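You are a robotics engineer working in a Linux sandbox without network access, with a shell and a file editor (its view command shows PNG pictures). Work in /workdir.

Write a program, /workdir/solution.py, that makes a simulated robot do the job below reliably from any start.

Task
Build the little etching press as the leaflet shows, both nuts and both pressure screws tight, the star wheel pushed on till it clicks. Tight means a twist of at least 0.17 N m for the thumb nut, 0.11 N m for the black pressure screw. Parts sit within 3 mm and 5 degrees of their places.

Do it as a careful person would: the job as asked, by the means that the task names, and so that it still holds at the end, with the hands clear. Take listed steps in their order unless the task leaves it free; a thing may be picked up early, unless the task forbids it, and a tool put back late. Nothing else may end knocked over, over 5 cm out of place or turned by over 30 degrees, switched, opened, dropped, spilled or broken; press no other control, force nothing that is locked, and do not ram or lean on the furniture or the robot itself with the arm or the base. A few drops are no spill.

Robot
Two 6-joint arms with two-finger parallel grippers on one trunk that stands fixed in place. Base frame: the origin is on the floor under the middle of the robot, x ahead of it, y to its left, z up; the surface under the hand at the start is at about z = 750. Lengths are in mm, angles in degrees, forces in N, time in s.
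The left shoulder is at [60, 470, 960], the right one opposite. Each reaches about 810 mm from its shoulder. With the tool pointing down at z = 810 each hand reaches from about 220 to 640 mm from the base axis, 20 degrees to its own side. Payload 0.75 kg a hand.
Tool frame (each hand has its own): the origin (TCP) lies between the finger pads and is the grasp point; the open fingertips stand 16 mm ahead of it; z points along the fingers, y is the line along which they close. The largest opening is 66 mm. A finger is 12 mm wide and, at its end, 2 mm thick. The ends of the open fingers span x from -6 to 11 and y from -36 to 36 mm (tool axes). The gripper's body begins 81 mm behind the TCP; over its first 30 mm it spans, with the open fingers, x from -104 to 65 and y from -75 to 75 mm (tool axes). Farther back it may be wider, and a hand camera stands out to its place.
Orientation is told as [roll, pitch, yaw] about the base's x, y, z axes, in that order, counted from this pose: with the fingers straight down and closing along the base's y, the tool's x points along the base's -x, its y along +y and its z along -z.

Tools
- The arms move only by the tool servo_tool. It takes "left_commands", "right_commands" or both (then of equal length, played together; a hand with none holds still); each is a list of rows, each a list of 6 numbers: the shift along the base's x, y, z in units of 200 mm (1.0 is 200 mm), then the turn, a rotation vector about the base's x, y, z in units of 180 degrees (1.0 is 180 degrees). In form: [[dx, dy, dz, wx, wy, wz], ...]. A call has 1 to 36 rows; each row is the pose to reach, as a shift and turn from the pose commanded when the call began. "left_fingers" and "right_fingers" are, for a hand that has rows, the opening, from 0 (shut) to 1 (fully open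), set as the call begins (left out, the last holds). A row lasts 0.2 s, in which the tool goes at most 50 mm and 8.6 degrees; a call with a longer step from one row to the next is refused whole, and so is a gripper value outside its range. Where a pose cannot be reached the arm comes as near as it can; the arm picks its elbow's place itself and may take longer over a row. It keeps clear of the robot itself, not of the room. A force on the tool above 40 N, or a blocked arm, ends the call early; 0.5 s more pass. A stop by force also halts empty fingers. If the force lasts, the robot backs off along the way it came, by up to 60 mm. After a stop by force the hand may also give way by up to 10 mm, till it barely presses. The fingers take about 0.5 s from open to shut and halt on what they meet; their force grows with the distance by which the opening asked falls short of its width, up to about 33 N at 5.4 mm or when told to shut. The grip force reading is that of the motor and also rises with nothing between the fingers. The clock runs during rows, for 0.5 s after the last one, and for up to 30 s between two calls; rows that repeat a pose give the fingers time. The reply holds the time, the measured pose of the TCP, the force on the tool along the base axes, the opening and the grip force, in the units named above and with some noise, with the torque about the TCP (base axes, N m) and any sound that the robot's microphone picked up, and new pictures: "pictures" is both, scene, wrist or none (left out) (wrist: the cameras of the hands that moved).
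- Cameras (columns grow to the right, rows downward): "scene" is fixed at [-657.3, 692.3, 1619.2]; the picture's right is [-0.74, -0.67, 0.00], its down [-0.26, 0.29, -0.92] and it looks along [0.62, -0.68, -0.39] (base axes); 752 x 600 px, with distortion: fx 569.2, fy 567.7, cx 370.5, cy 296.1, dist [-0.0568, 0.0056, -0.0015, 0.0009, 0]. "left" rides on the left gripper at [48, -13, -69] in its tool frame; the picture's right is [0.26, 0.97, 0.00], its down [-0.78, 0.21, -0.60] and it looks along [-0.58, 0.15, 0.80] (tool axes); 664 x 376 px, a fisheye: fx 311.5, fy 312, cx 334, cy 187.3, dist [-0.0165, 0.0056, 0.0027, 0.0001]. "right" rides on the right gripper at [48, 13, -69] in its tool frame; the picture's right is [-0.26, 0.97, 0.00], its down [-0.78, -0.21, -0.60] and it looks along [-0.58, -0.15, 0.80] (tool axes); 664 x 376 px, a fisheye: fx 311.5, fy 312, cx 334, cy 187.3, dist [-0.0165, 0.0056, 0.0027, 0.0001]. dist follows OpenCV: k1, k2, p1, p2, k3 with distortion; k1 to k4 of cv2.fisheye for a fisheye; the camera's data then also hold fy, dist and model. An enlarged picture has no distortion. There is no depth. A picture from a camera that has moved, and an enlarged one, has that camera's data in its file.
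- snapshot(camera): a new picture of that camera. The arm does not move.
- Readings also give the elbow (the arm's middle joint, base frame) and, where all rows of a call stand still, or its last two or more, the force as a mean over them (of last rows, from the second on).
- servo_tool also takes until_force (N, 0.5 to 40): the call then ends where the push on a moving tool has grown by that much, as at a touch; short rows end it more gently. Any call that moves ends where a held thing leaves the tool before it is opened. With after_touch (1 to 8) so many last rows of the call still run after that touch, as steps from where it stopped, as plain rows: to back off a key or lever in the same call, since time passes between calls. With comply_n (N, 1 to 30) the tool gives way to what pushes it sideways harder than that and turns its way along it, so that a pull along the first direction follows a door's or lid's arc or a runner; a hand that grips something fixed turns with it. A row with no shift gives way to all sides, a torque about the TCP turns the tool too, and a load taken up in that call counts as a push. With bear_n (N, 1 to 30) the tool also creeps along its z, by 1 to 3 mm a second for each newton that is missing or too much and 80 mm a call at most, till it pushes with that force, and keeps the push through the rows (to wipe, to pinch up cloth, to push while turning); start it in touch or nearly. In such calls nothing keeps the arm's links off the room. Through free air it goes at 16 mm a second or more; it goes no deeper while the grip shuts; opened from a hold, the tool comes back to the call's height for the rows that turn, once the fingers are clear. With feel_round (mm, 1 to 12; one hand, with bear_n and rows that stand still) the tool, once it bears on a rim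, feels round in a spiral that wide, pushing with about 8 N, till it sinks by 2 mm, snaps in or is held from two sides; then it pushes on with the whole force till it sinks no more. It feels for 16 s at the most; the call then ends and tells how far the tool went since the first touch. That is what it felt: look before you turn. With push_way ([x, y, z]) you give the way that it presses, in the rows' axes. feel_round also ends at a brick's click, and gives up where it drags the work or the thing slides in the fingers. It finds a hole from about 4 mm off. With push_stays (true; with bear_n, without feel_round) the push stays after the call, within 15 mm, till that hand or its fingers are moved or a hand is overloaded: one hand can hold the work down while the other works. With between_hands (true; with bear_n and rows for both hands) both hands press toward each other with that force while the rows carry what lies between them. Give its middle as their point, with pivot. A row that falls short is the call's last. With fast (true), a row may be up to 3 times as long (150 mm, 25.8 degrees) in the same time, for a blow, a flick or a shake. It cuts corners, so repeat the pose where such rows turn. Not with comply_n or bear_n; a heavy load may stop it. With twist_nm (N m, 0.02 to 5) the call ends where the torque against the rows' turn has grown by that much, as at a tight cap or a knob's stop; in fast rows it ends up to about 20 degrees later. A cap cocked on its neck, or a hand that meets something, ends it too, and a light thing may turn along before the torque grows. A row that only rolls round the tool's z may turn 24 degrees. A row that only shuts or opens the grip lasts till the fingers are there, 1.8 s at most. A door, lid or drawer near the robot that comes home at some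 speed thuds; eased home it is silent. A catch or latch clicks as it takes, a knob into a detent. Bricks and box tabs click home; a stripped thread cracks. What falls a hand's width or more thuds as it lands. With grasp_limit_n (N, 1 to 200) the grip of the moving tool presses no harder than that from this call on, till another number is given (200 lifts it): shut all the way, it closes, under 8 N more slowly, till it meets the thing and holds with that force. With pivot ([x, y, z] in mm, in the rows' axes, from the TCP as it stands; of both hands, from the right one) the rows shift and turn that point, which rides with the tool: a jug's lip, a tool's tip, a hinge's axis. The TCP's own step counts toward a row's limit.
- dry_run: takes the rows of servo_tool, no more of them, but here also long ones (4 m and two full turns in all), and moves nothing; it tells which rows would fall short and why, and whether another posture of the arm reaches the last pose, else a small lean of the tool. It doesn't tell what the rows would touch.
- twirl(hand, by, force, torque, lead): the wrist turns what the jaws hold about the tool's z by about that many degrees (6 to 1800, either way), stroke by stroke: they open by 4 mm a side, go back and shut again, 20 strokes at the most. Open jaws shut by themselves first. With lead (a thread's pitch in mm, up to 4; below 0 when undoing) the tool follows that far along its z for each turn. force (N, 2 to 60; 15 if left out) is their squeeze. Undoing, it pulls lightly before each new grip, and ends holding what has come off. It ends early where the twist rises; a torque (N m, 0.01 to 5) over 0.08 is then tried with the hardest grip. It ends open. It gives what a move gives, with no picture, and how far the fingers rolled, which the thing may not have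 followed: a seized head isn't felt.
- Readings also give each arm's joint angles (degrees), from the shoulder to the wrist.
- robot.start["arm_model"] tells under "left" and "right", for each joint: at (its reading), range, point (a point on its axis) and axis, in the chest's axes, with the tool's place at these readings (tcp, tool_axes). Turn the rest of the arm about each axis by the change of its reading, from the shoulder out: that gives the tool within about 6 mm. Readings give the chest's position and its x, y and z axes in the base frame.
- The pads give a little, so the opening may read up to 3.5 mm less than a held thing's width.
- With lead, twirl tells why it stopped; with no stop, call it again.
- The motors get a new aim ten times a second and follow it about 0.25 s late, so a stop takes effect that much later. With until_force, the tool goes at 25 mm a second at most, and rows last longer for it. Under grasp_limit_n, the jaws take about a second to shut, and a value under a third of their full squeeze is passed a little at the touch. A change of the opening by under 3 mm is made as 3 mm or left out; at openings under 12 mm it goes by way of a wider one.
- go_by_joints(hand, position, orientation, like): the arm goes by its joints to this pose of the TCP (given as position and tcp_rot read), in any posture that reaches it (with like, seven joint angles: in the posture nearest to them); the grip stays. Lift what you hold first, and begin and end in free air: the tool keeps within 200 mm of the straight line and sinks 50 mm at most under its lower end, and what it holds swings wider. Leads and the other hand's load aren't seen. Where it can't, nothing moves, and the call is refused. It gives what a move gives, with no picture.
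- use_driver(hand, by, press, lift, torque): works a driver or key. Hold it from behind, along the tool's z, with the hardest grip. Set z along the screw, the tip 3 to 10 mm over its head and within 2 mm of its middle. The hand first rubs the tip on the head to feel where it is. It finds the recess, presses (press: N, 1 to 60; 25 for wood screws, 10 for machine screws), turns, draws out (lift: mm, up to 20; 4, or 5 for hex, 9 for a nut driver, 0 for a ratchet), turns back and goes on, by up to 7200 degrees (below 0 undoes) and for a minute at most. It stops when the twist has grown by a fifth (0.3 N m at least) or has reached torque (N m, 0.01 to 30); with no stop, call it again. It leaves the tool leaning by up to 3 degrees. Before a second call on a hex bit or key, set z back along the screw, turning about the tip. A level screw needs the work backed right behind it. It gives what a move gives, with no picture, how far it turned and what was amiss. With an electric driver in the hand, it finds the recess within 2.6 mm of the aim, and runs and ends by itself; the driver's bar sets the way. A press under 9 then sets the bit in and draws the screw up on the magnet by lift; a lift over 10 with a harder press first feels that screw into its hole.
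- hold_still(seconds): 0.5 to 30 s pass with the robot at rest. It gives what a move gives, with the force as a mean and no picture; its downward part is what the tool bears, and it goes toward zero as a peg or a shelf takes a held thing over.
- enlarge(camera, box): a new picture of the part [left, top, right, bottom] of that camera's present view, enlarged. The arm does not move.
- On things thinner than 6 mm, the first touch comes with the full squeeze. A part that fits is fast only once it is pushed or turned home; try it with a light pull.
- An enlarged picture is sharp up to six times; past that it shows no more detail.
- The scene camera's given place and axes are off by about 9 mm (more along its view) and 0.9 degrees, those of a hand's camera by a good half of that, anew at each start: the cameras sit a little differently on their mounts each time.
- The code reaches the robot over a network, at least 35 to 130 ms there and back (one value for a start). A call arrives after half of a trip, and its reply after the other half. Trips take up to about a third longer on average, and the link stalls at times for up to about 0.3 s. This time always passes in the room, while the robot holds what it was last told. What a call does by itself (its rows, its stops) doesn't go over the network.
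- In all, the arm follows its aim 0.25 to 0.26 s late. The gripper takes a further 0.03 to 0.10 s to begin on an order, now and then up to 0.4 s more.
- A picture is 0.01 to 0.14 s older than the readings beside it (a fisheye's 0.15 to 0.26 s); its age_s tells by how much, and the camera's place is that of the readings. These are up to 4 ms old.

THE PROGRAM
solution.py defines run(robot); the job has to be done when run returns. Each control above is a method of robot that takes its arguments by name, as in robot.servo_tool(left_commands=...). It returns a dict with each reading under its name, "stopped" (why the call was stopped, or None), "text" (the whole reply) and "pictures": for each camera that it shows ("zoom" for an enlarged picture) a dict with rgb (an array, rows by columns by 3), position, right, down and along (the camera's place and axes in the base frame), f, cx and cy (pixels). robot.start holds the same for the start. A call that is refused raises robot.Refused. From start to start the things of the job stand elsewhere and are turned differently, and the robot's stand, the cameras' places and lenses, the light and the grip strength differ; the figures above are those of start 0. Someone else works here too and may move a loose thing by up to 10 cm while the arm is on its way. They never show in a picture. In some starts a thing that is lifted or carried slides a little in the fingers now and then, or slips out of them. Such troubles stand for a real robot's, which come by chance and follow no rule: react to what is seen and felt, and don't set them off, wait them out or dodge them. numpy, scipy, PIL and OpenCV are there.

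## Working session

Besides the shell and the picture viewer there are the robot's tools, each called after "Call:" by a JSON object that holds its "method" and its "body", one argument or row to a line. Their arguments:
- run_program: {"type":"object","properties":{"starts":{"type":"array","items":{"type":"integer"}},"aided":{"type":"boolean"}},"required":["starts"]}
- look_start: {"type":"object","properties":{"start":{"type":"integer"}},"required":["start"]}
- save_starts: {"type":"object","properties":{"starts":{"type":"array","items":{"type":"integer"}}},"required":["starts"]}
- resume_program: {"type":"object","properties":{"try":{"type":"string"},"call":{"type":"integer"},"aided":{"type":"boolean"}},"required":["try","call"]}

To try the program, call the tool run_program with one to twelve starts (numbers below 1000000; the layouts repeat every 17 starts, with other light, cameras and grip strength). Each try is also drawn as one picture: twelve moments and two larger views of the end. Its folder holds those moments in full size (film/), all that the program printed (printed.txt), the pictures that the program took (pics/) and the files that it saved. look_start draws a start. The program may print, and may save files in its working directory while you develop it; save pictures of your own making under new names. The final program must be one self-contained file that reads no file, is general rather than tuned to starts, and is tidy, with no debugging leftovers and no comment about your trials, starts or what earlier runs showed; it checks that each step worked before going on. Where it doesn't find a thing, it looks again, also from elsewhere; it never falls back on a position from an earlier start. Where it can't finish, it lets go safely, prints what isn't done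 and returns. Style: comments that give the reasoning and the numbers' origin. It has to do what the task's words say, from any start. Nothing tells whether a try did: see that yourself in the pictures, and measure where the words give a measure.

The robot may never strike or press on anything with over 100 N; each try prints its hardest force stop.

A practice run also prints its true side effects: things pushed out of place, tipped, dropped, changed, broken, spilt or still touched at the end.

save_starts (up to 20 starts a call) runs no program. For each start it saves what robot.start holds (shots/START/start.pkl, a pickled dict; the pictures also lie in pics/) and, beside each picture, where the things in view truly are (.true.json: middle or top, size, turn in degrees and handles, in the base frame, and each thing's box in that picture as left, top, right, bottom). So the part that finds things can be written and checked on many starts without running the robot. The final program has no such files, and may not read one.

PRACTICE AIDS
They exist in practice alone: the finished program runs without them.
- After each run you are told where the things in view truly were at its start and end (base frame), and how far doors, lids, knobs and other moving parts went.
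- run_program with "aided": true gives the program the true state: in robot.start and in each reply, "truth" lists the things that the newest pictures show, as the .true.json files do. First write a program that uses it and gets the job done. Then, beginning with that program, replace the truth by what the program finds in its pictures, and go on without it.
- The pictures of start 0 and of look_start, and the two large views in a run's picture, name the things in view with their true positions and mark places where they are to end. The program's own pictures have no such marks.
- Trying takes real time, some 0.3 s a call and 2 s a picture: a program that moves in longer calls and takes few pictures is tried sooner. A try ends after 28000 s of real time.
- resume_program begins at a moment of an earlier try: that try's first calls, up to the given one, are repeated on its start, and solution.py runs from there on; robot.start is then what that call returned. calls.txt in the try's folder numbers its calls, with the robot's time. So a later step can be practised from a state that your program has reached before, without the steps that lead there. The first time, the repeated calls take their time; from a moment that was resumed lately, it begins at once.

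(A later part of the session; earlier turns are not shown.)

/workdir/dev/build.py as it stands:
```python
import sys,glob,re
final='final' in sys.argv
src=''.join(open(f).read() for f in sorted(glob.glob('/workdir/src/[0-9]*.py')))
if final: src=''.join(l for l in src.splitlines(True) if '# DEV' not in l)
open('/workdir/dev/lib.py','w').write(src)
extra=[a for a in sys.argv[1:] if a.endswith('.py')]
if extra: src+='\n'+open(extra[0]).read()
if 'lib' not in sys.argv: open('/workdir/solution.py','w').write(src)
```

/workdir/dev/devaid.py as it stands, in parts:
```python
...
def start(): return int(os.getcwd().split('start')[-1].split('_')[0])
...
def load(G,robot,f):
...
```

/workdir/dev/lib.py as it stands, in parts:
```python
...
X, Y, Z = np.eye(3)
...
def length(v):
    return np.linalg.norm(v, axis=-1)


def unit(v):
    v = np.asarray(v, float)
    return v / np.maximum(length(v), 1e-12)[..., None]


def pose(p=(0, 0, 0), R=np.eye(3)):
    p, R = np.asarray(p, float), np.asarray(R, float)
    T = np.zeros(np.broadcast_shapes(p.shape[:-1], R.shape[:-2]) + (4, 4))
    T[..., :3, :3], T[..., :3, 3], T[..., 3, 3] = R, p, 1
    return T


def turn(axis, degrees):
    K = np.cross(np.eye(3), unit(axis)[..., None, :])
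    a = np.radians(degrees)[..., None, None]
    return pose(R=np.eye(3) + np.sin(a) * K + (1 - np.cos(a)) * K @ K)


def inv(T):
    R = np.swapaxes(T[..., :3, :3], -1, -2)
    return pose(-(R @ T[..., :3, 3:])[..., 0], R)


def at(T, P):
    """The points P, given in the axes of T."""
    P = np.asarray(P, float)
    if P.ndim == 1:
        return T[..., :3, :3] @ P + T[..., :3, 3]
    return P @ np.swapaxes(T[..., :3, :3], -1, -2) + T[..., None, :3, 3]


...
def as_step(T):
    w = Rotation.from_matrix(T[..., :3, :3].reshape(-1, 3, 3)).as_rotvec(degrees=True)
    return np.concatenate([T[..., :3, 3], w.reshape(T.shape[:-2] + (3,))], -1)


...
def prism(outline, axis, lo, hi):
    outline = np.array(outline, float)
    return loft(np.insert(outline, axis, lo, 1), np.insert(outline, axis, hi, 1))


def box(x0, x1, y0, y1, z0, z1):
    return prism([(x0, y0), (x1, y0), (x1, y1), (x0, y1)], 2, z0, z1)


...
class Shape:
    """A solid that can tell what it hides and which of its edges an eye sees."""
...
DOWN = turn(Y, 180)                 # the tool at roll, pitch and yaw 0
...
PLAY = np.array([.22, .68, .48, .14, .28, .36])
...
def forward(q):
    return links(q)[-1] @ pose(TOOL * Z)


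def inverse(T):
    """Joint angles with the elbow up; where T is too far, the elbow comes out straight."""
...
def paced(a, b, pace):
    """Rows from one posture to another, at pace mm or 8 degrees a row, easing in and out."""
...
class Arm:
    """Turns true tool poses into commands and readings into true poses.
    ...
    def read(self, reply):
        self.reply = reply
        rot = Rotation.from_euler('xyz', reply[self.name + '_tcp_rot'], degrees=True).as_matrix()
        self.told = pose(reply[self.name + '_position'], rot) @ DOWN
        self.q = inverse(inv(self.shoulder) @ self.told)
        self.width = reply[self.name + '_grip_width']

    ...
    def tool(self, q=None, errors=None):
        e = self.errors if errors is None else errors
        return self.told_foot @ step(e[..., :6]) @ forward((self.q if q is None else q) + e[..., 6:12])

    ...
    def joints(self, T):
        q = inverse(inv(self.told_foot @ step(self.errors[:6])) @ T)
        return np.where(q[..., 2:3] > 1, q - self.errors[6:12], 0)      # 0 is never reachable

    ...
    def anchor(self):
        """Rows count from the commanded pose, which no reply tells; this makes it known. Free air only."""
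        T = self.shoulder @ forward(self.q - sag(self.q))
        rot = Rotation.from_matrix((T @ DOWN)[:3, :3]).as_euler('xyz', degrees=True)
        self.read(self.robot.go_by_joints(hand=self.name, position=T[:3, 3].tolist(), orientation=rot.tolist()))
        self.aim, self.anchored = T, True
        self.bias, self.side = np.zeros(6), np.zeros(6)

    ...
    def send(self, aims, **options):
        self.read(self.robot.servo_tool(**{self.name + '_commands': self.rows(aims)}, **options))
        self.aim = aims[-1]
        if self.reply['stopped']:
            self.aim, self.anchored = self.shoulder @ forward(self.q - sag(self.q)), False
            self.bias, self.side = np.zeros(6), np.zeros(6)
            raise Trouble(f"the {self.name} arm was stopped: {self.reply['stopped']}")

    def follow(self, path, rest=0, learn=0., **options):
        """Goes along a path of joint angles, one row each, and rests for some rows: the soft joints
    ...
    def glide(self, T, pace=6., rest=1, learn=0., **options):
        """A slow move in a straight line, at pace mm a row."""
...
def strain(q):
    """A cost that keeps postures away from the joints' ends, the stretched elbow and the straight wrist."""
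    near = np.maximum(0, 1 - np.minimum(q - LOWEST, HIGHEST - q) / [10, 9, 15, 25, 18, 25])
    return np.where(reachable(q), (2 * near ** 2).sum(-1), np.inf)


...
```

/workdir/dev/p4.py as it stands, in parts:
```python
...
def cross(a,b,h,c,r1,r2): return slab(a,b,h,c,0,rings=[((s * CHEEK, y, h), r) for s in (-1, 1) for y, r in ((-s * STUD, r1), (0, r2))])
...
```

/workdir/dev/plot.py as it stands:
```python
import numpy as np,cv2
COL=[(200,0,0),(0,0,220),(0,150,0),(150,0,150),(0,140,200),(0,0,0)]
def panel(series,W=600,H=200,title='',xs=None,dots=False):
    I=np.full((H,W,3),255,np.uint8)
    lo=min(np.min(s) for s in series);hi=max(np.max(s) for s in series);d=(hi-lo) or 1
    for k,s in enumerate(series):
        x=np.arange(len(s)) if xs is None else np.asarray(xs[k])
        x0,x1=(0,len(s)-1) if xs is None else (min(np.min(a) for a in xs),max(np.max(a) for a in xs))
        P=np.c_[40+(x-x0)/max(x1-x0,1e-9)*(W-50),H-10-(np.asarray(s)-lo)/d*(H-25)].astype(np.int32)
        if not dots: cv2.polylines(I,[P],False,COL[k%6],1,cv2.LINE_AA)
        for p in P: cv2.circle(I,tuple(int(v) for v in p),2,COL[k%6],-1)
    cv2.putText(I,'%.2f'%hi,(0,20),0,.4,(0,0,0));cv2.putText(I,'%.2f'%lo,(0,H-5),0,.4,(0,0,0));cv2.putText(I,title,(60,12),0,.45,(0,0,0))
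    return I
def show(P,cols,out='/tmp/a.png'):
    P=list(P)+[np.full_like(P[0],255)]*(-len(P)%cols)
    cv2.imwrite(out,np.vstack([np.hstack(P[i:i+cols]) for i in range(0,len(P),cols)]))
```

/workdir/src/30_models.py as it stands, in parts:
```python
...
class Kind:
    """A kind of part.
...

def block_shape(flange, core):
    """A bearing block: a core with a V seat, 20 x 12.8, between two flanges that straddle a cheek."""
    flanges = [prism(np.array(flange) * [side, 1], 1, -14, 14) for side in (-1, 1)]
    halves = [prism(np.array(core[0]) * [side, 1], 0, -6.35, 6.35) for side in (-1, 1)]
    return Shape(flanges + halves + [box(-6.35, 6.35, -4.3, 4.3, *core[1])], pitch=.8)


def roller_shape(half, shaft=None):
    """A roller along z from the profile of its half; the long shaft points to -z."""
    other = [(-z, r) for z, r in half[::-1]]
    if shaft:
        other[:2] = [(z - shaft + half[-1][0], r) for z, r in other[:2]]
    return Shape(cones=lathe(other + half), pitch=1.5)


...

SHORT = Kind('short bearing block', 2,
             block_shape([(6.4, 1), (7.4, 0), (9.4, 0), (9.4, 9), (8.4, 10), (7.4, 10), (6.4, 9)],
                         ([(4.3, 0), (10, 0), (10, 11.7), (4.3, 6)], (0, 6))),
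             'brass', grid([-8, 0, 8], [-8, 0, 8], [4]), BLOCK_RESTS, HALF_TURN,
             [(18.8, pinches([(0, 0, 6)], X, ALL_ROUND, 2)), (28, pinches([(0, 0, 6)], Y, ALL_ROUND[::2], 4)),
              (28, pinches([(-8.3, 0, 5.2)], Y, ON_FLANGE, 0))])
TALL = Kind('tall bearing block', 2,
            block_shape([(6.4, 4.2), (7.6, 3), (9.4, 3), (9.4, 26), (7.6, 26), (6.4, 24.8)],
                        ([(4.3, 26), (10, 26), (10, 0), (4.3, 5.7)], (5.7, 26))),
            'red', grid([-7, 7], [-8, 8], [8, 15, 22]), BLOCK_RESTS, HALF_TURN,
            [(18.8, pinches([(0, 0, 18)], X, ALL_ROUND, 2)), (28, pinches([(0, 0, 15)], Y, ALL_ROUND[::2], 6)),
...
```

View /tmp/a.png

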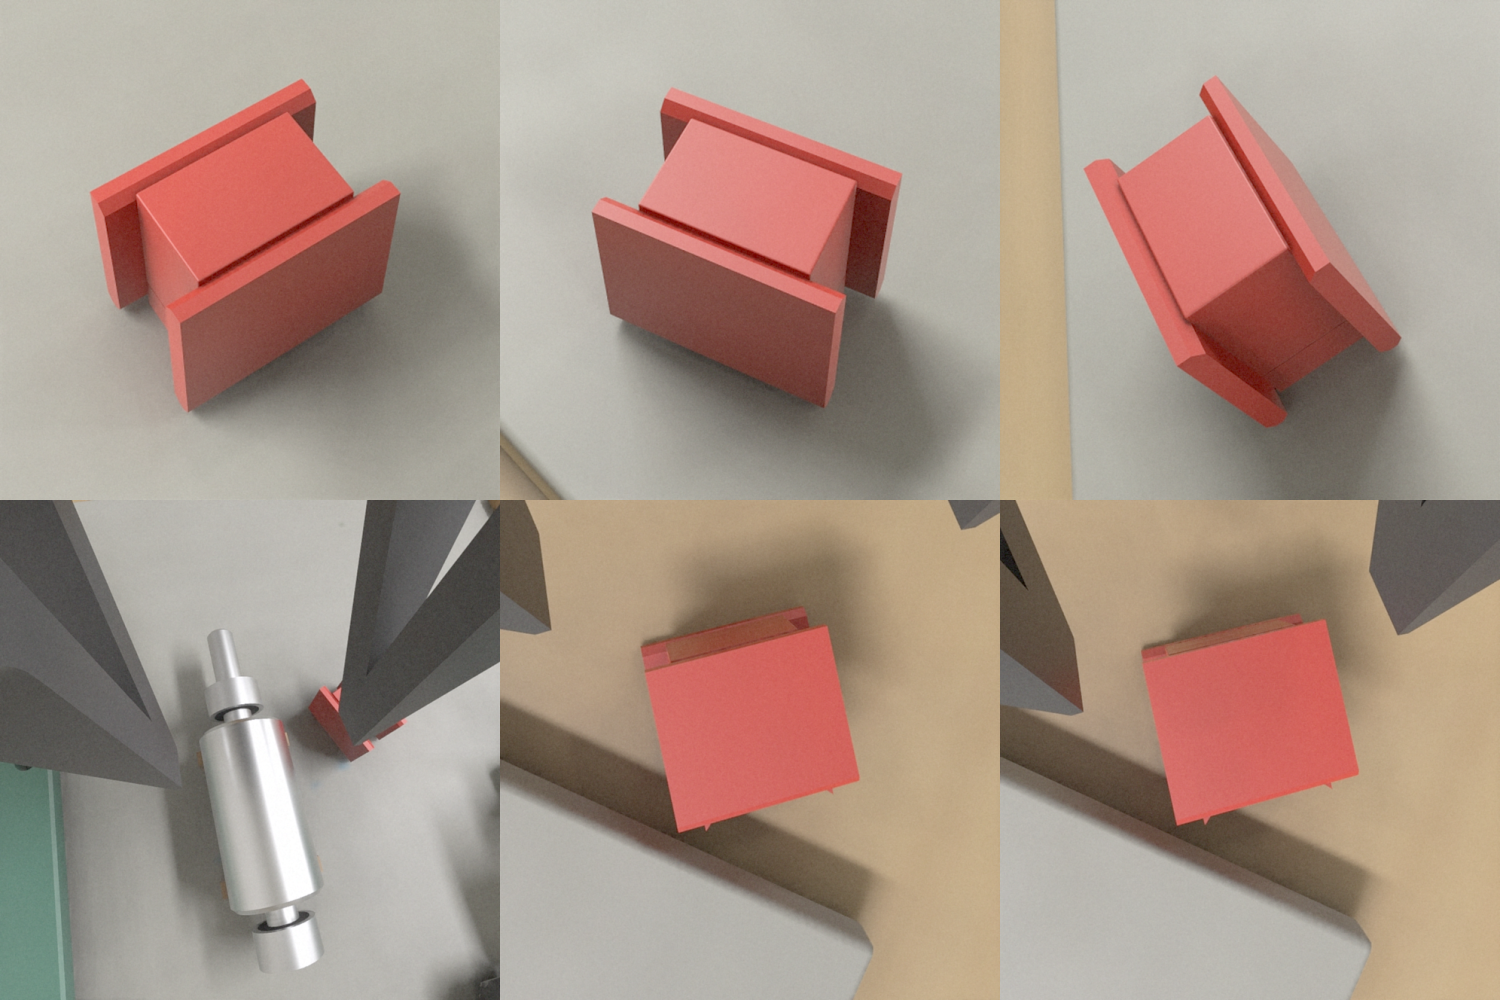

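```bash
cd /workdir/dev; python - <<'E'
import re
p='../src/30_models.py';s=open(p).read()
s=s.replace("""SHORT = Kind('short bearing block', 2,
             block_shape([(6.4, 1), (7.4, 0), (9.4, 0), (9.4, 9), (8.4, 10), (7.4, 10), (6.4, 9)],
                         ([(4.3, 0), (10, 0), (10, 11.7), (4.3, 6)], (0, 6))),
             'brass',""","""SHORT = Kind('short bearing block', 2, block_shape(0, 11.7), 'brass',""")
s=s.replace("""TALL = Kind('tall bearing block', 2,
            block_shape([(6.4, 4.2), (7.6, 3), (9.4, 3), (9.4, 26), (7.6, 26), (6.4, 24.8)],
                        ([(4.3, 26), (10, 26), (10, 0), (4.3, 5.7)], (5.7, 26))),
            'red',""","""TALL = Kind('tall bearing block', 2, block_shape(25.7, 0), 'red',""")
i=s.index('def block_shape');j=s.index('def roller_shape')
s=s[:i]+'''def block_shape(flat, peak):
    """A bearing block: a core with a V seat, 20 x 12.8, between two flanges that straddle a cheek.
    Its flat end and the peaks of its V are at these heights."""
    up = np.sign(peak - flat)
    end, floor = peak - 1.7 * up, peak - 5.7 * up
    flange = [(6.4, flat + up), (7.4, flat), (9.4, flat), (9.4, end - up), (8.4, end), (7.4, end), (6.4, end - up)]
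    half = [(4.3, flat), (10, flat), (10, peak), (4.3, floor)]
    return Shape([prism(np.array(flange) * [side, 1], 1, -14, 14) for side in (-1, 1)]
                 + [prism(np.array(half) * [side, 1], 0, -6.35, 6.35) for side in (-1, 1)]
                 + [box(-6.35, 6.35, -4.3, 4.3, *sorted((flat, floor)))], pitch=.8)


'''+s[j:]
open(p,'w').write(s)
E
cat > x_fine.py <<'E'
def run(robot):
    n0=int(os.getcwd().split('start')[-1]);rng=np.random.default_rng(n0);L=[]
    a=Arm(robot,'right');a.anchor();a.told_foot=a.shoulder
    def sample():
        while 1:
            p=np.array([rng.uniform(400,600),rng.uniform(-200,60),rng.uniform(820,890)]);r=unit((p-a.shoulder[:3,3])*[1,1,0])
            T=pose(p)@turn(np.cross(r,Z),rng.uniform(0,55))@turn(r,rng.uniform(-20,20))@turn(Z,rng.uniform(-40,130))@DOWN
            q=a.joints(pose(np.outer([0,25,50],Z))@T)
            if (strain(q)<1).all() and q[1,2]<60: return T
    for trial in range(9):
        G=sample();r=unit((G[:3,3]-a.shoulder[:3,3])*[1,1,0]);t=np.cross(Z,r);B=np.array([r,t,Z]);R=length((G[:3,3]-a.shoulder[:3,3])[:2])
        for var in range(4):
            goal=a.joints(pose(34*Z)@G);top=goal-7*np.eye(6)[1]
            if var==0: a.follow(paced(a.q,top,40))
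            else: a.follow(paced(a.q,top+rng.normal(size=6)*2,40))
            a.bias=a.bias*0;a.follow(np.vstack([paced(a.q,top,30),paced(top,goal,20)]),rest=4)
            H=pose(rng.normal(size=3)*.8)@G;S=[];side=np.zeros(3);side[1]=a.side[0]
            for out in (34,29,26,24,23,22,22,22,17,12,0):
                if out<34:
                    if var==0: a.glide(pose(out*Z)@H,5,rest=3,learn=.7 if out>20 else .3)
                    else:
                        e=B@(at(H,0*Z)+out*Z-a.tool()[:3,3]);e[2]=min(e[2],0)
                        e[:2]*=(abs(e[:2])>.35)*(.8 if var==3 else 1)
                        if var>1:
                            s=np.where(e==0,side,np.sign(e));e=e+(s-side)*[.5*(var==3),.8*np.radians(.28)*R,0];side=s
                        n=int(length(e)/5)+1
                        a.send(pose(np.outer(np.r_[np.arange(1,n+1)/n,1,1,1],B.T@e))@a.aim)
                S.append(np.r_[B@(a.tool()[:3,3]-at(H,0*Z)-out*Z),length(as_step(inv(H)@a.tool())[3:])])
            L.append((var,a.joints(G),np.array(S)))
    pickle.dump(L,open('fine.pkl','wb'))
E
python build.py x_fine.py
cat > pl7.py <<'E'
import pickle,numpy as np,sys,glob
np.set_printoptions(precision=1,suppress=True,linewidth=220)
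L=[l for f in glob.glob(f'../runs/{sys.argv[1]}_*/fine.pkl') for l in pickle.load(open(f,'rb'))]
print(np.sort([l[1][2] for l in L if l[0]==0]))
for v in sorted({l[0] for l in L}):
    S=np.array([l[2] for l in L if l[0]==v]);print('var',v,len(S))
    for j,n in enumerate(('rad','tan','z','rot')): print('  rms',n,np.sqrt((S[...,j]**2).mean(0)),'max',abs(S[...,j]).max(0))
E
```

```text
(no output)
```

Call:
{"method": "run_program", "body": {
  "starts": [3,21,6]
}}

```text
start 3: the program crashed; ended at 274 s after 168 calls; force stops 1, the hardest at 40 N; side effects: none; picture: runs/020_start3/film.png
truly, at the start (base frame, mm): short bearing block middle [386.0, 51.0, 766.0], turned -38.0 degrees; tall bearing block middle [402.0, -533.0, 763.0], turned -4.0 degrees; guide roller middle [380.0, 190.0, 775.0], turned -90.0 degrees; short bearing block middle [303.0, 241.0, 766.0], turned 135.0 degrees; tall bearing block middle [262.0, -461.0, 773.0], turned -70.0 degrees; guide roller middle [380.0, 255.0, 775.0], turned -90.0 degrees; lower roller middle [385.0, 100.0, 782.0], turned -90.0 degrees; long-shafted roller middle [385.0, -300.0, 782.0], turned -90.0 degrees; little press bed middle [510.0, 180.0, 773.0], turned -90.0 degrees; felt pad middle [285.0, -100.0, 772.0], turned -90.0 degrees; crosshead middle [400.0, -395.0, 773.0], turned -90.0 degrees; thumb nut middle [242.0, -226.0, 767.0], turned 60.0 degrees; thumb nut middle [291.0, -191.0, 767.0], turned -103.0 degrees; black pressure screw middle [414.0, -487.0, 775.0], turned 117.0 degrees; black pressure screw middle [536.0, -251.0, 775.0], turned -16.0 degrees; little star wheel middle [583.0, -411.0, 771.0], turned 7.0 degrees
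truly, at the end (base frame, mm): short bearing block middle [386.0, 51.0, 766.0], turned -38.0 degrees; tall bearing block middle [402.0, -533.0, 763.0], turned -4.0 degrees; guide roller middle [380.0, 190.0, 775.0], turned -90.0 degrees; short bearing block middle [303.0, 241.0, 766.0], turned 135.0 degrees; tall bearing block middle [262.0, -461.0, 773.0], turned -70.0 degrees; guide roller middle [380.0, 255.0, 775.0], turned -90.0 degrees; lower roller middle [385.0, 100.0, 782.0], turned -90.0 degrees; long-shafted roller middle [385.0, -300.0, 782.0], turned -90.0 degrees; little press bed middle [510.0, 180.0, 773.0], turned -90.0 degrees; felt pad middle [285.0, -100.0, 772.0], turned -90.0 degrees; crosshead middle [400.0, -395.0, 773.0], turned -90.0 degrees; thumb nut middle [242.0, -226.0, 767.0], turned 60.0 degrees; thumb nut middle [291.0, -191.0, 767.0], turned -103.0 degrees; black pressure screw middle [414.0, -487.0, 775.0], turned 117.0 degrees; black pressure screw middle [536.0, -250.0, 775.0], turned -16.0 degrees; little star wheel middle [583.0, -411.0, 771.0], turned 7.0 degrees
Traceback (most recent call last):
  File "solution.py", line 1673, in run
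    a.send(pose(np.outer(np.r_[np.arange(1,n+1)/n,1,1,1],B.T@e))@a.aim)
    ~~~~~~^^^^^^^^^^^^^^^^^^^^^^^^^^^^^^^^^^^^^^^^^^^^^^^^^^^^^^^^^^^^^
  File "solution.py", line 800, in send
    raise Trouble(f"the {self.name} arm was stopped: {self.reply['stopped']}")
<run_path>.Trouble: the right arm was stopped: stopped in row 8 (right hand): the force on the tool passed its limit at 40 N (the readings are from after the stop); the commanded pose is now the measured one

start 21: the program crashed; ended at 23 s after 12 calls; force stops 1, the hardest at 40 N; side effects: minipress frame is still touched; picture: runs/020_start21/film.png
truly, at the start (base frame, mm): short bearing block middle [316.0, -9.0, 766.0], turned 178.0 degrees; tall bearing block middle [307.0, -431.0, 773.0], turned 56.0 degrees; guide roller middle [430.0, 140.0, 775.0], turned -90.0 degrees; short bearing block middle [418.0, 288.0, 756.0], turned 82.0 degrees; tall bearing block middle [404.0, -174.0, 773.0], turned 118.0 degrees; guide roller middle [430.0, 205.0, 775.0], turned -90.0 degrees; lower roller middle [435.0, 50.0, 782.0], turned -90.0 degrees; long-shafted roller middle [434.0, -350.0, 782.0], turned -90.0 degrees; little press bed middle [560.0, 130.0, 773.0], turned -90.0 degrees; felt pad middle [335.0, -150.0, 772.0], turned -90.0 degrees; crosshead middle [450.0, -445.0, 773.0], turned -90.0 degrees; thumb nut middle [383.0, -278.0, 767.0], turned 75.0 degrees; thumb nut middle [306.0, -507.0, 767.0], turned -109.0 degrees; black pressure screw middle [277.0, -574.0, 764.0], turned -144.0 degrees; black pressure screw middle [482.0, -561.0, 766.0], turned -158.0 degrees; little star wheel middle [562.0, -395.0, 778.0], turned -90.0 degrees
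truly, at the end (base frame, mm): short bearing block middle [316.0, -9.0, 766.0], turned 178.0 degrees; tall bearing block middle [307.0, -431.0, 773.0], turned 56.0 degrees; guide roller middle [430.0, 140.0, 775.0], turned -90.0 degrees; short bearing block middle [418.0, 288.0, 756.0], turned 82.0 degrees; tall bearing block middle [404.0, -174.0, 773.0], turned 118.0 degrees; guide roller middle [430.0, 205.0, 775.0], turned -90.0 degrees; lower roller middle [435.0, 50.0, 782.0], turned -90.0 degrees; long-shafted roller middle [434.0, -350.0, 782.0], turned -90.0 degrees; little press bed middle [560.0, 130.0, 773.0], turned -90.0 degrees; felt pad middle [335.0, -150.0, 772.0], turned -90.0 degrees; crosshead middle [450.0, -445.0, 773.0], turned -90.0 degrees; thumb nut middle [383.0, -278.0, 767.0], turned 75.0 degrees; thumb nut middle [306.0, -507.0, 767.0], turned -109.0 degrees; black pressure screw middle [277.0, -574.0, 764.0], turned -144.0 degrees; black pressure screw middle [482.0, -561.0, 766.0], turned -158.0 degrees; little star wheel middle [562.0, -395.0, 778.0], turned -90.0 degrees
Traceback (most recent call last):
  File "solution.py", line 1666, in run
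    if var==0: a.glide(pose(out*Z)@H,5,rest=3,learn=.7 if out>20 else .3)
               ~~~~~~~^^^^^^^^^^^^^^^^^^^^^^^^^^^^^^^^^^^^^^^^^^^^^^^^^^^
  File "solution.py", line 826, in glide
    self.follow(path, rest, learn, **options)
    ~~~~~~~~~~~^^^^^^^^^^^^^^^^^^^^^^^^^^^^^^
  File "solution.py", line 814, in follow
    self.send(np.array(rows[:n]), **options)
    ~~~~~~~~~^^^^^^^^^^^^^^^^^^^^^^^^^^^^^^^
  File "solution.py", line 800, in send
    raise Trouble(f"the {self.name} arm was stopped: {self.reply['stopped']}")
<run_path>.Trouble: the right arm was stopped: stopped in row 6 (right hand): the force on the tool passed its limit at 40 N (the readings are from after the stop); the commanded pose is now the measured one

start 6: the program crashed; ended at 25 s after 13 calls; force stops 1, the hardest at 40 N; side effects: minipress frame is still touched; picture: runs/020_start6/film.png
truly, at the start (base frame, mm): short bearing block middle [392.0, 25.0, 766.0], turned 6.0 degrees; tall bearing block middle [298.0, -453.0, 773.0], turned 166.0 degrees; guide roller middle [380.0, 190.0, 775.0], turned -90.0 degrees; short bearing block middle [258.0, 254.0, 766.0], turned -108.0 degrees; tall bearing block middle [244.0, -510.0, 773.0], turned -144.0 degrees; guide roller middle [380.0, 255.0, 775.0], turned -90.0 degrees; lower roller middle [385.0, 100.0, 782.0], turned -90.0 degrees; long-shafted roller middle [384.0, -300.0, 782.0], turned -90.0 degrees; little press bed middle [510.0, 180.0, 773.0], turned -90.0 degrees; felt pad middle [285.0, -100.0, 772.0], turned -90.0 degrees; crosshead middle [400.0, -395.0, 773.0], turned -90.0 degrees; thumb nut middle [309.0, -367.0, 767.0], turned -70.0 degrees; thumb nut middle [360.0, -174.0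, 767.0], turned 144.0 degrees; black pressure screw middle [381.0, -225.0, 774.0], turned -99.0 degrees; black pressure screw middle [532.0, -493.0, 774.0], turned -54.0 degrees; little star wheel middle [515.0, -271.0, 778.0], turned 87.0 degrees
truly, at the end (base frame, mm): short bearing block middle [392.0, 25.0, 766.0], turned 6.0 degrees; tall bearing block middle [298.0, -453.0, 773.0], turned 166.0 degrees; guide roller middle [380.0, 190.0, 775.0], turned -90.0 degrees; short bearing block middle [258.0, 254.0, 766.0], turned -108.0 degrees; tall bearing block middle [244.0, -510.0, 773.0], turned -144.0 degrees; guide roller middle [380.0, 255.0, 775.0], turned -90.0 degrees; lower roller middle [385.0, 100.0, 782.0], turned -90.0 degrees; long-shafted roller middle [384.0, -300.0, 782.0], turned -90.0 degrees; little press bed middle [510.0, 180.0, 773.0], turned -90.0 degrees; felt pad middle [285.0, -100.0, 772.0], turned -90.0 degrees; crosshead middle [400.0, -395.0, 773.0], turned -90.0 degrees; thumb nut middle [309.0, -367.0, 767.0], turned -70.0 degrees; thumb nut middle [360.0, -174.0, 767.0], turned 144.0 degrees; black pressure screw middle [383.0, -225.0, 775.0], turned -10.0 degrees; black pressure screw middle [534.0, -492.0, 775.0], turned 35.0 degrees; little star wheel middle [515.0, -271.0, 778.0], turned 87.0 degrees
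Traceback (most recent call last):
  File "solution.py", line 1666, in run
    if var==0: a.glide(pose(out*Z)@H,5,rest=3,learn=.7 if out>20 else .3)
               ~~~~~~~^^^^^^^^^^^^^^^^^^^^^^^^^^^^^^^^^^^^^^^^^^^^^^^^^^^
  File "solution.py", line 826, in glide
    self.follow(path, rest, learn, **options)
    ~~~~~~~~~~~^^^^^^^^^^^^^^^^^^^^^^^^^^^^^^
  File "solution.py", line 814, in follow
    self.send(np.array(rows[:n]), **options)
    ~~~~~~~~~^^^^^^^^^^^^^^^^^^^^^^^^^^^^^^^
  File "solution.py", line 800, in send
    raise Trouble(f"the {self.name} arm was stopped: {self.reply['stopped']}")
<run_path>.Trouble: the right arm was stopped: stopped in row 5 (right hand): the force on the tool passed its limit at 40 N (the readings are from after the stop); the commanded pose is now the measured one
```

```bash
cd /workdir/dev; python pl7.py 020
```

```text
[]
```

```bash
cd /workdir/dev; python - <<'E'
s=open('x_fine.py').read()
s=s.replace("rng.uniform(820,890)]);r=","rng.uniform(845,890)]);p=at(a.shoulder@turn(Z,-40)@inv(a.shoulder),p);r=")
s=s.replace("@turn(Z,rng.uniform(-40,130))@DOWN","@turn(Z,rng.uniform(-80,90))@DOWN")
s=s.replace("a.anchor();a.told_foot=a.shoulder","a.anchor();a.told_foot=a.shoulder;a.follow(paced(a.q,np.array([0,10,80,0,80,0.]),40))")
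open('x_fine.py','w').write(s)
E
python build.py x_fine.py
```

```text
(no output)
```

Call:
{"method": "run_program", "body": {
  "starts": [11,28,45]
}}

```text
start 11: the program ran to its end; ended at 698 s after 434 calls; force stops 0; side effects: none; picture: runs/021_start11/film.png
truly, at the start (base frame, mm): short bearing block middle [338.0, 270.0, 766.0], turned -14.0 degrees; tall bearing block middle [313.0, 11.0, 773.0], turned 149.0 degrees; guide roller middle [380.0, 440.0, 775.0], turned -90.0 degrees; short bearing block middle [274.0, 496.0, 766.0], turned 4.0 degrees; tall bearing block middle [254.0, -38.0, 773.0], turned 74.0 degrees; guide roller middle [380.0, 505.0, 775.0], turned -90.0 degrees; lower roller middle [385.0, 350.0, 782.0], turned -90.0 degrees; long-shafted roller middle [384.0, -50.0, 782.0], turned -90.0 degrees; little press bed middle [510.0, 430.0, 773.0], turned -90.0 degrees; felt pad middle [285.0, 150.0, 772.0], turned -90.0 degrees; crosshead middle [400.0, -145.0, 773.0], turned -90.0 degrees; thumb nut middle [312.0, -289.0, 757.0], turned 78.0 degrees; thumb nut middle [398.0, -283.0, 757.0], turned 173.0 degrees; black pressure screw middle [439.0, -292.0, 764.0], turned -88.0 degrees; black pressure screw middle [485.0, -207.0, 775.0], turned 79.0 degrees; little star wheel middle [512.0, -95.0, 778.0], turned -90.0 degrees
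truly, at the end (base frame, mm): short bearing block middle [338.0, 270.0, 766.0], turned -14.0 degrees; tall bearing block middle [313.0, 11.0, 773.0], turned 149.0 degrees; guide roller middle [380.0, 440.0, 775.0], turned -90.0 degrees; short bearing block middle [274.0, 496.0, 766.0], turned 4.0 degrees; tall bearing block middle [254.0, -38.0, 773.0], turned 74.0 degrees; guide roller middle [380.0, 505.0, 775.0], turned -90.0 degrees; lower roller middle [385.0, 350.0, 782.0], turned -90.0 degrees; long-shafted roller middle [384.0, -50.0, 782.0], turned -90.0 degrees; little press bed middle [510.0, 430.0, 773.0], turned -90.0 degrees; felt pad middle [285.0, 150.0, 772.0], turned -90.0 degrees; crosshead middle [400.0, -145.0, 773.0], turned -90.0 degrees; thumb nut middle [312.0, -289.0, 757.0], turned 78.0 degrees; thumb nut middle [398.0, -283.0, 757.0], turned 173.0 degrees; black pressure screw middle [439.0, -292.0, 764.0], turned -88.0 degrees; black pressure screw middle [485.0, -207.0, 775.0], turned 79.0 degrees; little star wheel middle [512.0, -95.0, 778.0], turned -90.0 degrees

start 28: the program ran to its end; ended at 696 s after 434 calls; force stops 0; side effects: none; picture: runs/021_start28/film.png
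truly, at the start (base frame, mm): short bearing block middle [338.0, 270.0, 766.0], turned -14.0 degrees; tall bearing block middle [313.0, 11.0, 773.0], turned 149.0 degrees; guide roller middle [380.0, 440.0, 775.0], turned -90.0 degrees; short bearing block middle [274.0, 496.0, 766.0], turned 4.0 degrees; tall bearing block middle [254.0, -38.0, 773.0], turned 74.0 degrees; guide roller middle [380.0, 505.0, 775.0], turned -90.0 degrees; lower roller middle [385.0, 350.0, 782.0], turned -90.0 degrees; long-shafted roller middle [385.0, -50.0, 782.0], turned -90.0 degrees; little press bed middle [510.0, 430.0, 773.0], turned -90.0 degrees; felt pad middle [285.0, 150.0, 772.0], turned -90.0 degrees; crosshead middle [400.0, -145.0, 773.0], turned -90.0 degrees; thumb nut middle [312.0, -289.0, 757.0], turned 78.0 degrees; thumb nut middle [398.0, -283.0, 757.0], turned 173.0 degrees; black pressure screw middle [439.0, -292.0, 764.0], turned -88.0 degrees; black pressure screw middle [485.0, -207.0, 775.0], turned 79.0 degrees; little star wheel middle [512.0, -95.0, 778.0], turned -90.0 degrees
truly, at the end (base frame, mm): short bearing block middle [338.0, 270.0, 766.0], turned -14.0 degrees; tall bearing block middle [313.0, 11.0, 773.0], turned 149.0 degrees; guide roller middle [380.0, 440.0, 775.0], turned -90.0 degrees; short bearing block middle [274.0, 496.0, 766.0], turned 4.0 degrees; tall bearing block middle [254.0, -38.0, 773.0], turned 74.0 degrees; guide roller middle [380.0, 505.0, 775.0], turned -90.0 degrees; lower roller middle [385.0, 350.0, 782.0], turned -90.0 degrees; long-shafted roller middle [385.0, -50.0, 782.0], turned -90.0 degrees; little press bed middle [510.0, 430.0, 773.0], turned -90.0 degrees; felt pad middle [285.0, 150.0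, 772.0], turned -90.0 degrees; crosshead middle [400.0, -145.0, 773.0], turned -90.0 degrees; thumb nut middle [312.0, -289.0, 757.0], turned 78.0 degrees; thumb nut middle [398.0, -283.0, 757.0], turned 173.0 degrees; black pressure screw middle [439.0, -292.0, 764.0], turned -88.0 degrees; black pressure screw middle [485.0, -207.0, 775.0], turned 79.0 degrees; little star wheel middle [512.0, -95.0, 778.0], turned -90.0 degrees

start 45: the program ran to its end; ended at 702 s after 434 calls; force stops 0; side effects: none; picture: runs/021_start45/film.png
truly, at the start (base frame, mm): short bearing block middle [338.0, 270.0, 766.0], turned -14.0 degrees; tall bearing block middle [313.0, 11.0, 773.0], turned 149.0 degrees; guide roller middle [380.0, 440.0, 775.0], turned -90.0 degrees; short bearing block middle [274.0, 496.0, 766.0], turned 4.0 degrees; tall bearing block middle [254.0, -38.0, 773.0], turned 74.0 degrees; guide roller middle [380.0, 505.0, 775.0], turned -90.0 degrees; lower roller middle [385.0, 350.0, 782.0], turned -90.0 degrees; long-shafted roller middle [385.0, -50.0, 782.0], turned -90.0 degrees; little press bed middle [510.0, 430.0, 773.0], turned -90.0 degrees; felt pad middle [285.0, 150.0, 772.0], turned -90.0 degrees; crosshead middle [400.0, -145.0, 773.0], turned -90.0 degrees; thumb nut middle [312.0, -289.0, 757.0], turned 78.0 degrees; thumb nut middle [398.0, -283.0, 757.0], turned 173.0 degrees; black pressure screw middle [439.0, -292.0, 764.0], turned -88.0 degrees; black pressure screw middle [485.0, -207.0, 775.0], turned 79.0 degrees; little star wheel middle [512.0, -95.0, 778.0], turned -90.0 degrees
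truly, at the end (base frame, mm): short bearing block middle [338.0, 270.0, 766.0], turned -14.0 degrees; tall bearing block middle [313.0, 11.0, 773.0], turned 149.0 degrees; guide roller middle [380.0, 440.0, 775.0], turned -90.0 degrees; short bearing block middle [274.0, 496.0, 766.0], turned 4.0 degrees; tall bearing block middle [254.0, -38.0, 773.0], turned 74.0 degrees; guide roller middle [380.0, 505.0, 775.0], turned -90.0 degrees; lower roller middle [385.0, 350.0, 782.0], turned -90.0 degrees; long-shafted roller middle [385.0, -50.0, 782.0], turned -90.0 degrees; little press bed middle [510.0, 430.0, 773.0], turned -90.0 degrees; felt pad middle [285.0, 150.0, 772.0], turned -90.0 degrees; crosshead middle [400.0, -145.0, 773.0], turned -90.0 degrees; thumb nut middle [312.0, -289.0, 757.0], turned 78.0 degrees; thumb nut middle [398.0, -283.0, 757.0], turned 173.0 degrees; black pressure screw middle [439.0, -292.0, 764.0], turned -88.0 degrees; black pressure screw middle [485.0, -207.0, 775.0], turned 79.0 degrees; little star wheel middle [512.0, -95.0, 778.0], turned -90.0 degrees
```

```bash
cd /workdir/dev; python pl7.py 021
```

```text
[28.6 29.4 33.4 34.4 34.9 36.5 37.  37.7 37.8 39.5 40.6 40.7 41.1 42.6 43.9 46.2 48.7 49.7 50.1 50.1 51.7 52.1 53.1 54.  57.5 59.6 60.7]
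var 0 27
  rms rad [2.  1.1 1.  1.2 1.4 1.3 1.4 1.3 0.9 0.7 0.9] max [4.5 3.4 2.9 3.6 3.2 3.1 2.4 3.3 2.3 1.7 1.7]
  rms tan [1.3 0.9 0.9 0.7 0.9 0.7 0.6 0.7 0.7 0.7 0.6] max [2.6 1.9 1.8 1.6 2.1 1.3 1.8 1.6 1.3 1.5 1.8]
  rms z [4.1 2.3 1.6 2.8 2.9 2.4 2.7 2.6 2.6 2.2 2.2] max [7.5 4.2 3.1 7.7 6.5 5.5 5.7 6.9 6.2 6.7 6.5]
  rms rot [0.6 0.4 0.4 0.4 0.5 0.5 0.5 0.5 0.4 0.4 0.4] max [1.  0.8 0.8 1.  1.1 1.5 0.9 1.1 0.7 0.6 0.7]
var 1 27
  rms rad [2.1 1.5 0.7 0.8 0.9 0.8 0.8 0.7 0.9 1.1 1.6] max [4.2 3.  1.6 1.6 2.3 2.  2.7 1.7 2.  2.6 4.3]
  rms tan [1.5 1.3 1.  0.9 0.9 0.9 0.8 0.9 1.1 1.  1. ] max [3.5 3.2 2.9 2.2 2.4 2.  1.8 1.8 2.3 2.3 2. ]
  rms z [3.8 4.5 4.1 2.6 2.2 2.3 3.  3.5 2.4 3.  4.5] max [ 9.5 11.8 11.2  9.1  7.7  6.7  6.7  7.3  5.4  6.6 10.6]
  rms rot [0.7 0.7 0.7 0.7 0.7 0.7 0.8 0.8 0.8 0.8 0.9] max [1.4 1.3 1.2 1.3 1.3 1.2 1.4 1.4 1.4 1.4 1.6]
var 2 27
  rms rad [1.8 1.4 0.8 0.8 1.  0.9 0.6 0.8 1.3 1.2 1.4] max [5.9 2.5 2.4 2.1 2.1 2.  1.1 1.5 2.2 2.7 3.4]
  rms tan [1.1 0.8 0.6 0.9 0.6 0.8 0.9 0.8 0.7 0.8 0.9] max [2.1 1.8 1.4 2.6 1.7 1.8 1.6 2.3 1.9 2.  2.3]
  rms z [3.9 4.5 3.5 2.4 2.7 3.4 3.  3.  2.3 3.8 3.9] max [ 8.4 17.5 11.1  7.1  8.9 11.6  6.9  6.7  6.4  8.3  9.2]
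  rms rot [0.7 0.8 0.7 0.7 0.7 0.8 0.7 0.7 0.8 0.8 0.9] max [1.4 1.5 1.4 1.4 1.3 1.4 1.3 1.2 1.2 1.4 1.6]
var 3 27
  rms rad [2.3 1.5 0.9 0.7 1.1 1.  0.7 0.6 0.8 1.3 1.1] max [6.  3.4 2.3 1.8 3.2 2.7 1.9 1.7 2.1 2.4 2.8]
  rms tan [1.4 1.  0.6 0.5 0.6 0.7 0.8 0.7 0.7 0.7 0.5] max [2.7 1.9 1.6 2.  1.7 1.8 2.6 1.5 1.7 1.7 1.5]
  rms z [3.9 5.4 3.9 2.3 4.5 3.3 4.  4.  2.5 3.5 4.6] max [ 7.5 14.9 11.5  5.6 19.9  9.4  8.4  7.3  6.   6.6  9.5]
  rms rot [0.7 0.8 0.8 0.8 0.8 0.7 0.8 0.8 0.8 0.8 0.9] max [1.5 1.3 1.1 1.2 1.3 1.2 1.3 1.2 1.2 1.4 1.4]
```

```bash
cd /workdir/dev; cat > x_play.py <<'E'
def run(robot):
    rng=np.random.default_rng(int(os.getcwd().split('start')[-1]));L=[]
    a=Arm(robot,'right');a.anchor();print(robot.start['arm_model']['right'])
    for q0,like in (([0,52,25,40,85,10],1),([0,52,25,40,85,10],0),([0,25,75,0,80,30],1)):
            q0=np.array(q0,float);a.follow(paced(a.q,q0,40),rest=4)
            u=inverse(inv(a.shoulder)@a.aim);side=a.side.copy();side[side==0]=1;S=[]
            for k in range(70):
                rev=rng.random(6)<.2;side=np.where(rev,-side,side)
                u=u+side*(rng.choice([0,0,.04,.08,.15,.3,.6],6)+rev*2*PLAY*rng.uniform(.5,1.1,6))
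                T=a.shoulder@forward(u);rot=Rotation.from_matrix((T@DOWN)[:3,:3]).as_euler('xyz',degrees=True)
                o=dict(like=[u[0],u[1]-11.15,0,u[2]+11.07,u[3],u[4]+.1,u[5]]) if like else {}
                a.read(robot.go_by_joints(hand='right',position=T[:3,3].tolist(),orientation=rot.tolist(),**o));a.aim=T
                if k==0: print(a.reply['text'])
                a.read(robot.hold_still(seconds=.5))
                S.append((u,a.q,a.reply[a.name+'_joint angles'],a.reply['t'],0))
            L.append((a.name,S))
    pickle.dump(L,open('play.pkl','wb'))
E
python build.py x_play.py
cat > pl1.py <<'E'
import pickle,numpy as np,sys,glob
np.set_printoptions(precision=2,suppress=True,linewidth=200)
from plot import *
W=np.arange(0,1.,.01)
def playfit(c,q):
    p=np.repeat(c[:1],len(W),0);X=[]
    for k in range(len(c)):
        p=np.clip(p,c[k]-W[:,None],c[k]+W[:,None]);X.append(p)
    e=(q[:,None]-np.array(X))[6:];s=e.std(0);return s.min(0),W[s.argmin(0)],e.mean(0)[s.argmin(0),np.arange(6)]
for f in glob.glob(f'../runs/{sys.argv[1]}_*/play.pkl'):
    P=[]
    for name,S in pickle.load(open(f,'rb')):
        u=np.array([s[0] for s in S]);q=np.array([s[1] for s in S]);ja=np.array([s[2] for s in S]);s=-1 if name=='left' else 1
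        qj=np.c_[s*ja[:,0],ja[:,1]+11.15,ja[:,3]-11.07,s*ja[:,4],ja[:,5]-.1,s*ja[:,6]]
        print(name,q[0],(q-qj).mean(0),'dt',(S[-1][3]-S[0][3])/len(S),*playfit(u,qj),sep='\n   ')
E
```

```text
(no output)
```

Call:
{"method": "run_program", "body": {
  "starts": [11]
}}

```text
start 11: the program ran to its end; ended at 390 s after 424 calls; force stops 0; side effects: none; picture: runs/022_start11/film.png
truly, at the start (base frame, mm): short bearing block middle [338.0, 270.0, 766.0], turned -14.0 degrees; tall bearing block middle [313.0, 11.0, 773.0], turned 149.0 degrees; guide roller middle [380.0, 440.0, 775.0], turned -90.0 degrees; short bearing block middle [274.0, 496.0, 766.0], turned 4.0 degrees; tall bearing block middle [254.0, -38.0, 773.0], turned 74.0 degrees; guide roller middle [380.0, 505.0, 775.0], turned -90.0 degrees; lower roller middle [385.0, 350.0, 782.0], turned -90.0 degrees; long-shafted roller middle [384.0, -50.0, 782.0], turned -90.0 degrees; little press bed middle [510.0, 430.0, 773.0], turned -90.0 degrees; felt pad middle [285.0, 150.0, 772.0], turned -90.0 degrees; crosshead middle [400.0, -145.0, 773.0], turned -90.0 degrees; thumb nut middle [312.0, -289.0, 757.0], turned 78.0 degrees; thumb nut middle [398.0, -283.0, 757.0], turned 173.0 degrees; black pressure screw middle [439.0, -292.0, 764.0], turned -88.0 degrees; black pressure screw middle [485.0, -207.0, 775.0], turned 79.0 degrees; little star wheel middle [512.0, -95.0, 778.0], turned -90.0 degrees
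truly, at the end (base frame, mm): short bearing block middle [338.0, 270.0, 766.0], turned -14.0 degrees; tall bearing block middle [313.0, 11.0, 773.0], turned 149.0 degrees; guide roller middle [380.0, 440.0, 775.0], turned -90.0 degrees; short bearing block middle [274.0, 496.0, 766.0], turned 4.0 degrees; tall bearing block middle [254.0, -38.0, 773.0], turned 74.0 degrees; guide roller middle [380.0, 505.0, 775.0], turned -90.0 degrees; lower roller middle [385.0, 350.0, 782.0], turned -90.0 degrees; long-shafted roller middle [384.0, -50.0, 782.0], turned -90.0 degrees; little press bed middle [510.0, 430.0, 773.0], turned -90.0 degrees; felt pad middle [285.0, 150.0, 772.0], turned -90.0 degrees; crosshead middle [400.0, -145.0, 773.0], turned -90.0 degrees; thumb nut middle [312.0, -289.0, 757.0], turned 78.0 degrees; thumb nut middle [398.0, -283.0, 757.0], turned 173.0 degrees; black pressure screw middle [439.0, -292.0, 764.0], turned -88.0 degrees; black pressure screw middle [485.0, -207.0, 775.0], turned 79.0 degrees; little star wheel middle [512.0, -95.0, 778.0], turned -90.0 degrees
71.4], [248.1, -65.9, 226.0], [288.7, 21.3, 253.3], [287.5, 19.2, 148.6]], 'axis': [[0.0, 0.0, 1.0], [-0.9066, 0.422, 0.0], [0.0, 0.0, 0.0], [-0.9066, 0.422, 0.0], [0.406, 0.8721, 0.2731], [-0.9068, 0.4215, 0.0021], [-0.0118, -0.0205, -0.9997]], 'slides': [False, False, False, False, False, False, False], 'tcp': [286.4, 17.2, 53.6], 'tool_axes': [[-0.9999, -0.008, 0.0112], [-0.0082, 0.9998, -0.0204], [-0.011, -0.0205, -0.9997]]}
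t: 5.9
left_position: [333.1, 348.7, 1044.6]
left_tcp_rot: [0.6, 0.9, -0.1]
left_wrist_force: [1.1, 0.0, 0.6]
left_wrist_torque: [-0.01, 0.05, -0.01]
left_grip_width: 66.0
left_grasp_force: 0.1
left_joint angles: [24.1, -10.6, 0.0, 104.8, -0.1, 87.0, 23.9]
left_elbow: [63.0, 469.0, 1266.1]
right_position: [644.2, -341.5, 1069.7]
right_tcp_rot: [42.5, -10.2, -10.4]
right_wrist_force: [14.2, 0.3, 3.6]
right_wrist_torque: [0.07, 0.0, -0.05]
right_grip_width: 66.0
right_grasp_force: 0.0
right_joint angles: [0.0, 41.2, 0.0, 35.8, 40.0, 85.5, 9.6]
right_elbow: [301.9, -469.9, 1146.9]
chest position: [-0.0, -0.0, 959.9]
chest axes: [[1.0, 0.0, 0.0], [0.0, 1.0, 0.0], [0.0, 0.0, 1.0]]
t: 134.4
left_position: [332.5, 348.4, 1044.5]
left_tcp_rot: [0.6, 0.8, -0.2]
left_wrist_force: [-0.3, 0.4, -0.4]
left_wrist_torque: [-0.03, -0.02, -0.02]
left_grip_width: 66.0
left_grasp_force: 0.1
left_joint angles: [24.2, -10.7, 0.0, 104.9, -0.2, 86.9, 24.0]
left_elbow: [62.1, 469.0, 1265.9]
right_position: [647.0, -343.4, 1073.2]
right_tcp_rot: [42.7, -10.6, -11.4]
right_wrist_force: [9.6, -0.3, 1.1]
right_wrist_torque: [0.0, -0.04, 0.06]
right_grip_width: 66.0
right_grasp_force: 0.1
right_joint angles: [-0.1, 41.2, 0.0, 35.1, 39.8, 85.0, 10.3]
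right_elbow: [301.8, -470.0, 1146.9]
chest position: [-0.0, -0.0, 959.9]
chest axes: [[1.0, 0.0, 0.0], [0.0, 1.0, 0.0], [0.0, 0.0, 1.0]]
t: 264.0
left_position: [332.5, 348.4, 1044.6]
left_tcp_rot: [0.6, 0.8, -0.1]
left_wrist_force: [-0.9, 0.4, -0.3]
left_wrist_torque: [-0.05, -0.04, -0.01]
left_grip_width: 66.0
left_grasp_force: 0.0
left_joint angles: [24.2, -10.7, 0.0, 104.9, -0.2, 86.9, 24.0]
left_elbow: [62.1, 469.0, 1265.9]
right_position: [480.5, -467.9, 985.3]
right_tcp_rot: [-0.4, 0.2, -30.1]
right_wrist_force: [1.4, 0.1, -1.1]
right_wrist_torque: [0.05, -0.07, -0.03]
right_grip_width: 66.0
right_grasp_force: 0.0
right_joint angles: [0.4, 13.3, 0.0, 87.0, -0.2, 80.2, 30.5]
right_elbow: [187.0, -468.9, 1237.9]
chest position: [-0.0, -0.0, 959.9]
chest axes: [[1.0, 0.0, 0.0], [0.0, 1.0, 0.0], [0.0, 0.0, 1.0]]
```

```bash
cd /workdir/dev; python pl1.py 022; head -c 2200 ../runs/022_start11/printed.txt
```

```text
right
   [ 0.06 51.9  25.43 39.97 85.31  9.41]
   [ 0.    0.01 -0.02 -0.01 -0.01 -0.01]
   dt
   1.7828571428571427
   [0.06 0.18 0.31 0.11 0.25 0.17]
   [0.3  0.63 0.2  0.13 0.05 0.17]
   [ 0.    1.34  0.64 -0.3   0.07  0.04]
right
   [-0.1  52.25 24.18 39.86 84.85 10.2 ]
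   [ 0.   -0.01  0.02  0.01 -0.02 -0.01]
   dt
   1.7828571428571427
   [0.06 0.2  0.38 0.1  0.26 0.19]
   [0.3  0.55 0.   0.1  0.03 0.11]
   [-0.02  1.37  0.63 -0.28  0.11  0.03]
right
   [ 0.4  24.43 75.84 -0.25 80.11 30.54]
   [ 0.    0.06 -0.11 -0.02  0.03  0.06]
   dt
   1.7871428571428574
   [0.07 0.09 0.13 0.11 0.13 0.16]
   [0.33 0.54 0.32 0.09 0.05 0.18]
   [-0.01  0.95  0.59  0.03 -0.03 -0.04]
{'at': [65.04, 44.7, 0.0, 29.46, 0.12, 107.2, 64.56], 'range': [[-175.0, 175.0], [-104.0, 70.0], [0.0, 0.0], [2.0, 178.0], [-175.0, 175.0], [-105.0, 126.0], [-175.0, 175.0]], 'point': [[60.0, -470.0, -48.1], [60.0, -470.0, 0.0], [60.0, -470.0, 0.0], [166.9, -240.3, 171.4], [248.1, -65.9, 226.0], [288.7, 21.3, 253.3], [287.5, 19.2, 148.6]], 'axis': [[0.0, 0.0, 1.0], [-0.9066, 0.422, 0.0], [0.0, 0.0, 0.0], [-0.9066, 0.422, 0.0], [0.406, 0.8721, 0.2731], [-0.9068, 0.4215, 0.0021], [-0.0118, -0.0205, -0.9997]], 'slides': [False, False, False, False, False, False, False], 'tcp': [286.4, 17.2, 53.6], 'tool_axes': [[-0.9999, -0.008, 0.0112], [-0.0082, 0.9998, -0.0204], [-0.011, -0.0205, -0.9997]]}
t: 5.9
left_position: [333.1, 348.7, 1044.6]
left_tcp_rot: [0.6, 0.9, -0.1]
left_wrist_force: [1.1, 0.0, 0.6]
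left_wrist_torque: [-0.01, 0.05, -0.01]
left_grip_width: 66.0
left_grasp_force: 0.1
left_joint angles: [24.1, -10.6, 0.0, 104.8, -0.1, 87.0, 23.9]
left_elbow: [63.0, 469.0, 1266.1]
right_position: [644.2, -341.5, 1069.7]
right_tcp_rot: [42.5, -10.2, -10.4]
right_wrist_force: [14.2, 0.3, 3.6]
right_wrist_torque: [0.07, 0.0, -0.05]
right_grip_width: 66.0
right_grasp_force: 0.0
right_joint angles: [0.0, 41.2, 0.0, 35.8, 40.0, 85.5, 9.6]
right_elbow: [301.9, -469.9, 1146.9]
chest position: [-0.0, -0.0, 959.9]
chest axes: [[1.0, 0.0, 0.0], [0.0, 1.0, 0.0], [0.0, 0.0, 1.0]]
t: 134.4
left_position: [332.5, 348.4, 1044.5]
left_tcp_rot: [0.6, 0.8, -0.2]
left_wrist_force: [-0.3, 0.4, -0.4]
left_wrist_torque: [-0.03, -0.02, -0.02]
left_grip_width: 66.0
left_grasp_force: 0.1
left_joint angles: [24.2, -10.7, 0.0, 104.9, -0.2, 86.9, 24.0]
left_elbow: [62.1, 469.0, 1265.9]
right_position: [647.0, -343.4, 1073.2]
right_tcp_rot: [42.7, -10.6, -11.4]
right_wrist_force: [9.6, -0.3, 1.1]
right_wrist_torque: [0.0, -0.04, 0.06]
right_grip_width: 66.0
right_grasp_force: 0.1
right_joint angles: [-0.1, 41.2, 0.0, 35.1, 39.8, 85.0, 10.3]
right_elbow: [301.8, -470.0, 1146.9]
chest position: [-0.0, -0.0, 959.9]
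chest axes: [[1.0, 0.0, 0.0], [0.0, 1.0, 0.0], [0.0, 0.0, 1.0]]
t: 264.0
left_position: [332.5, 348.4, 1044.6]
left_tcp_rot: [0.6, 0.8, -0.1]
left_wrist_force: [-0.9, 0.4, -0.3]
left_wris
```

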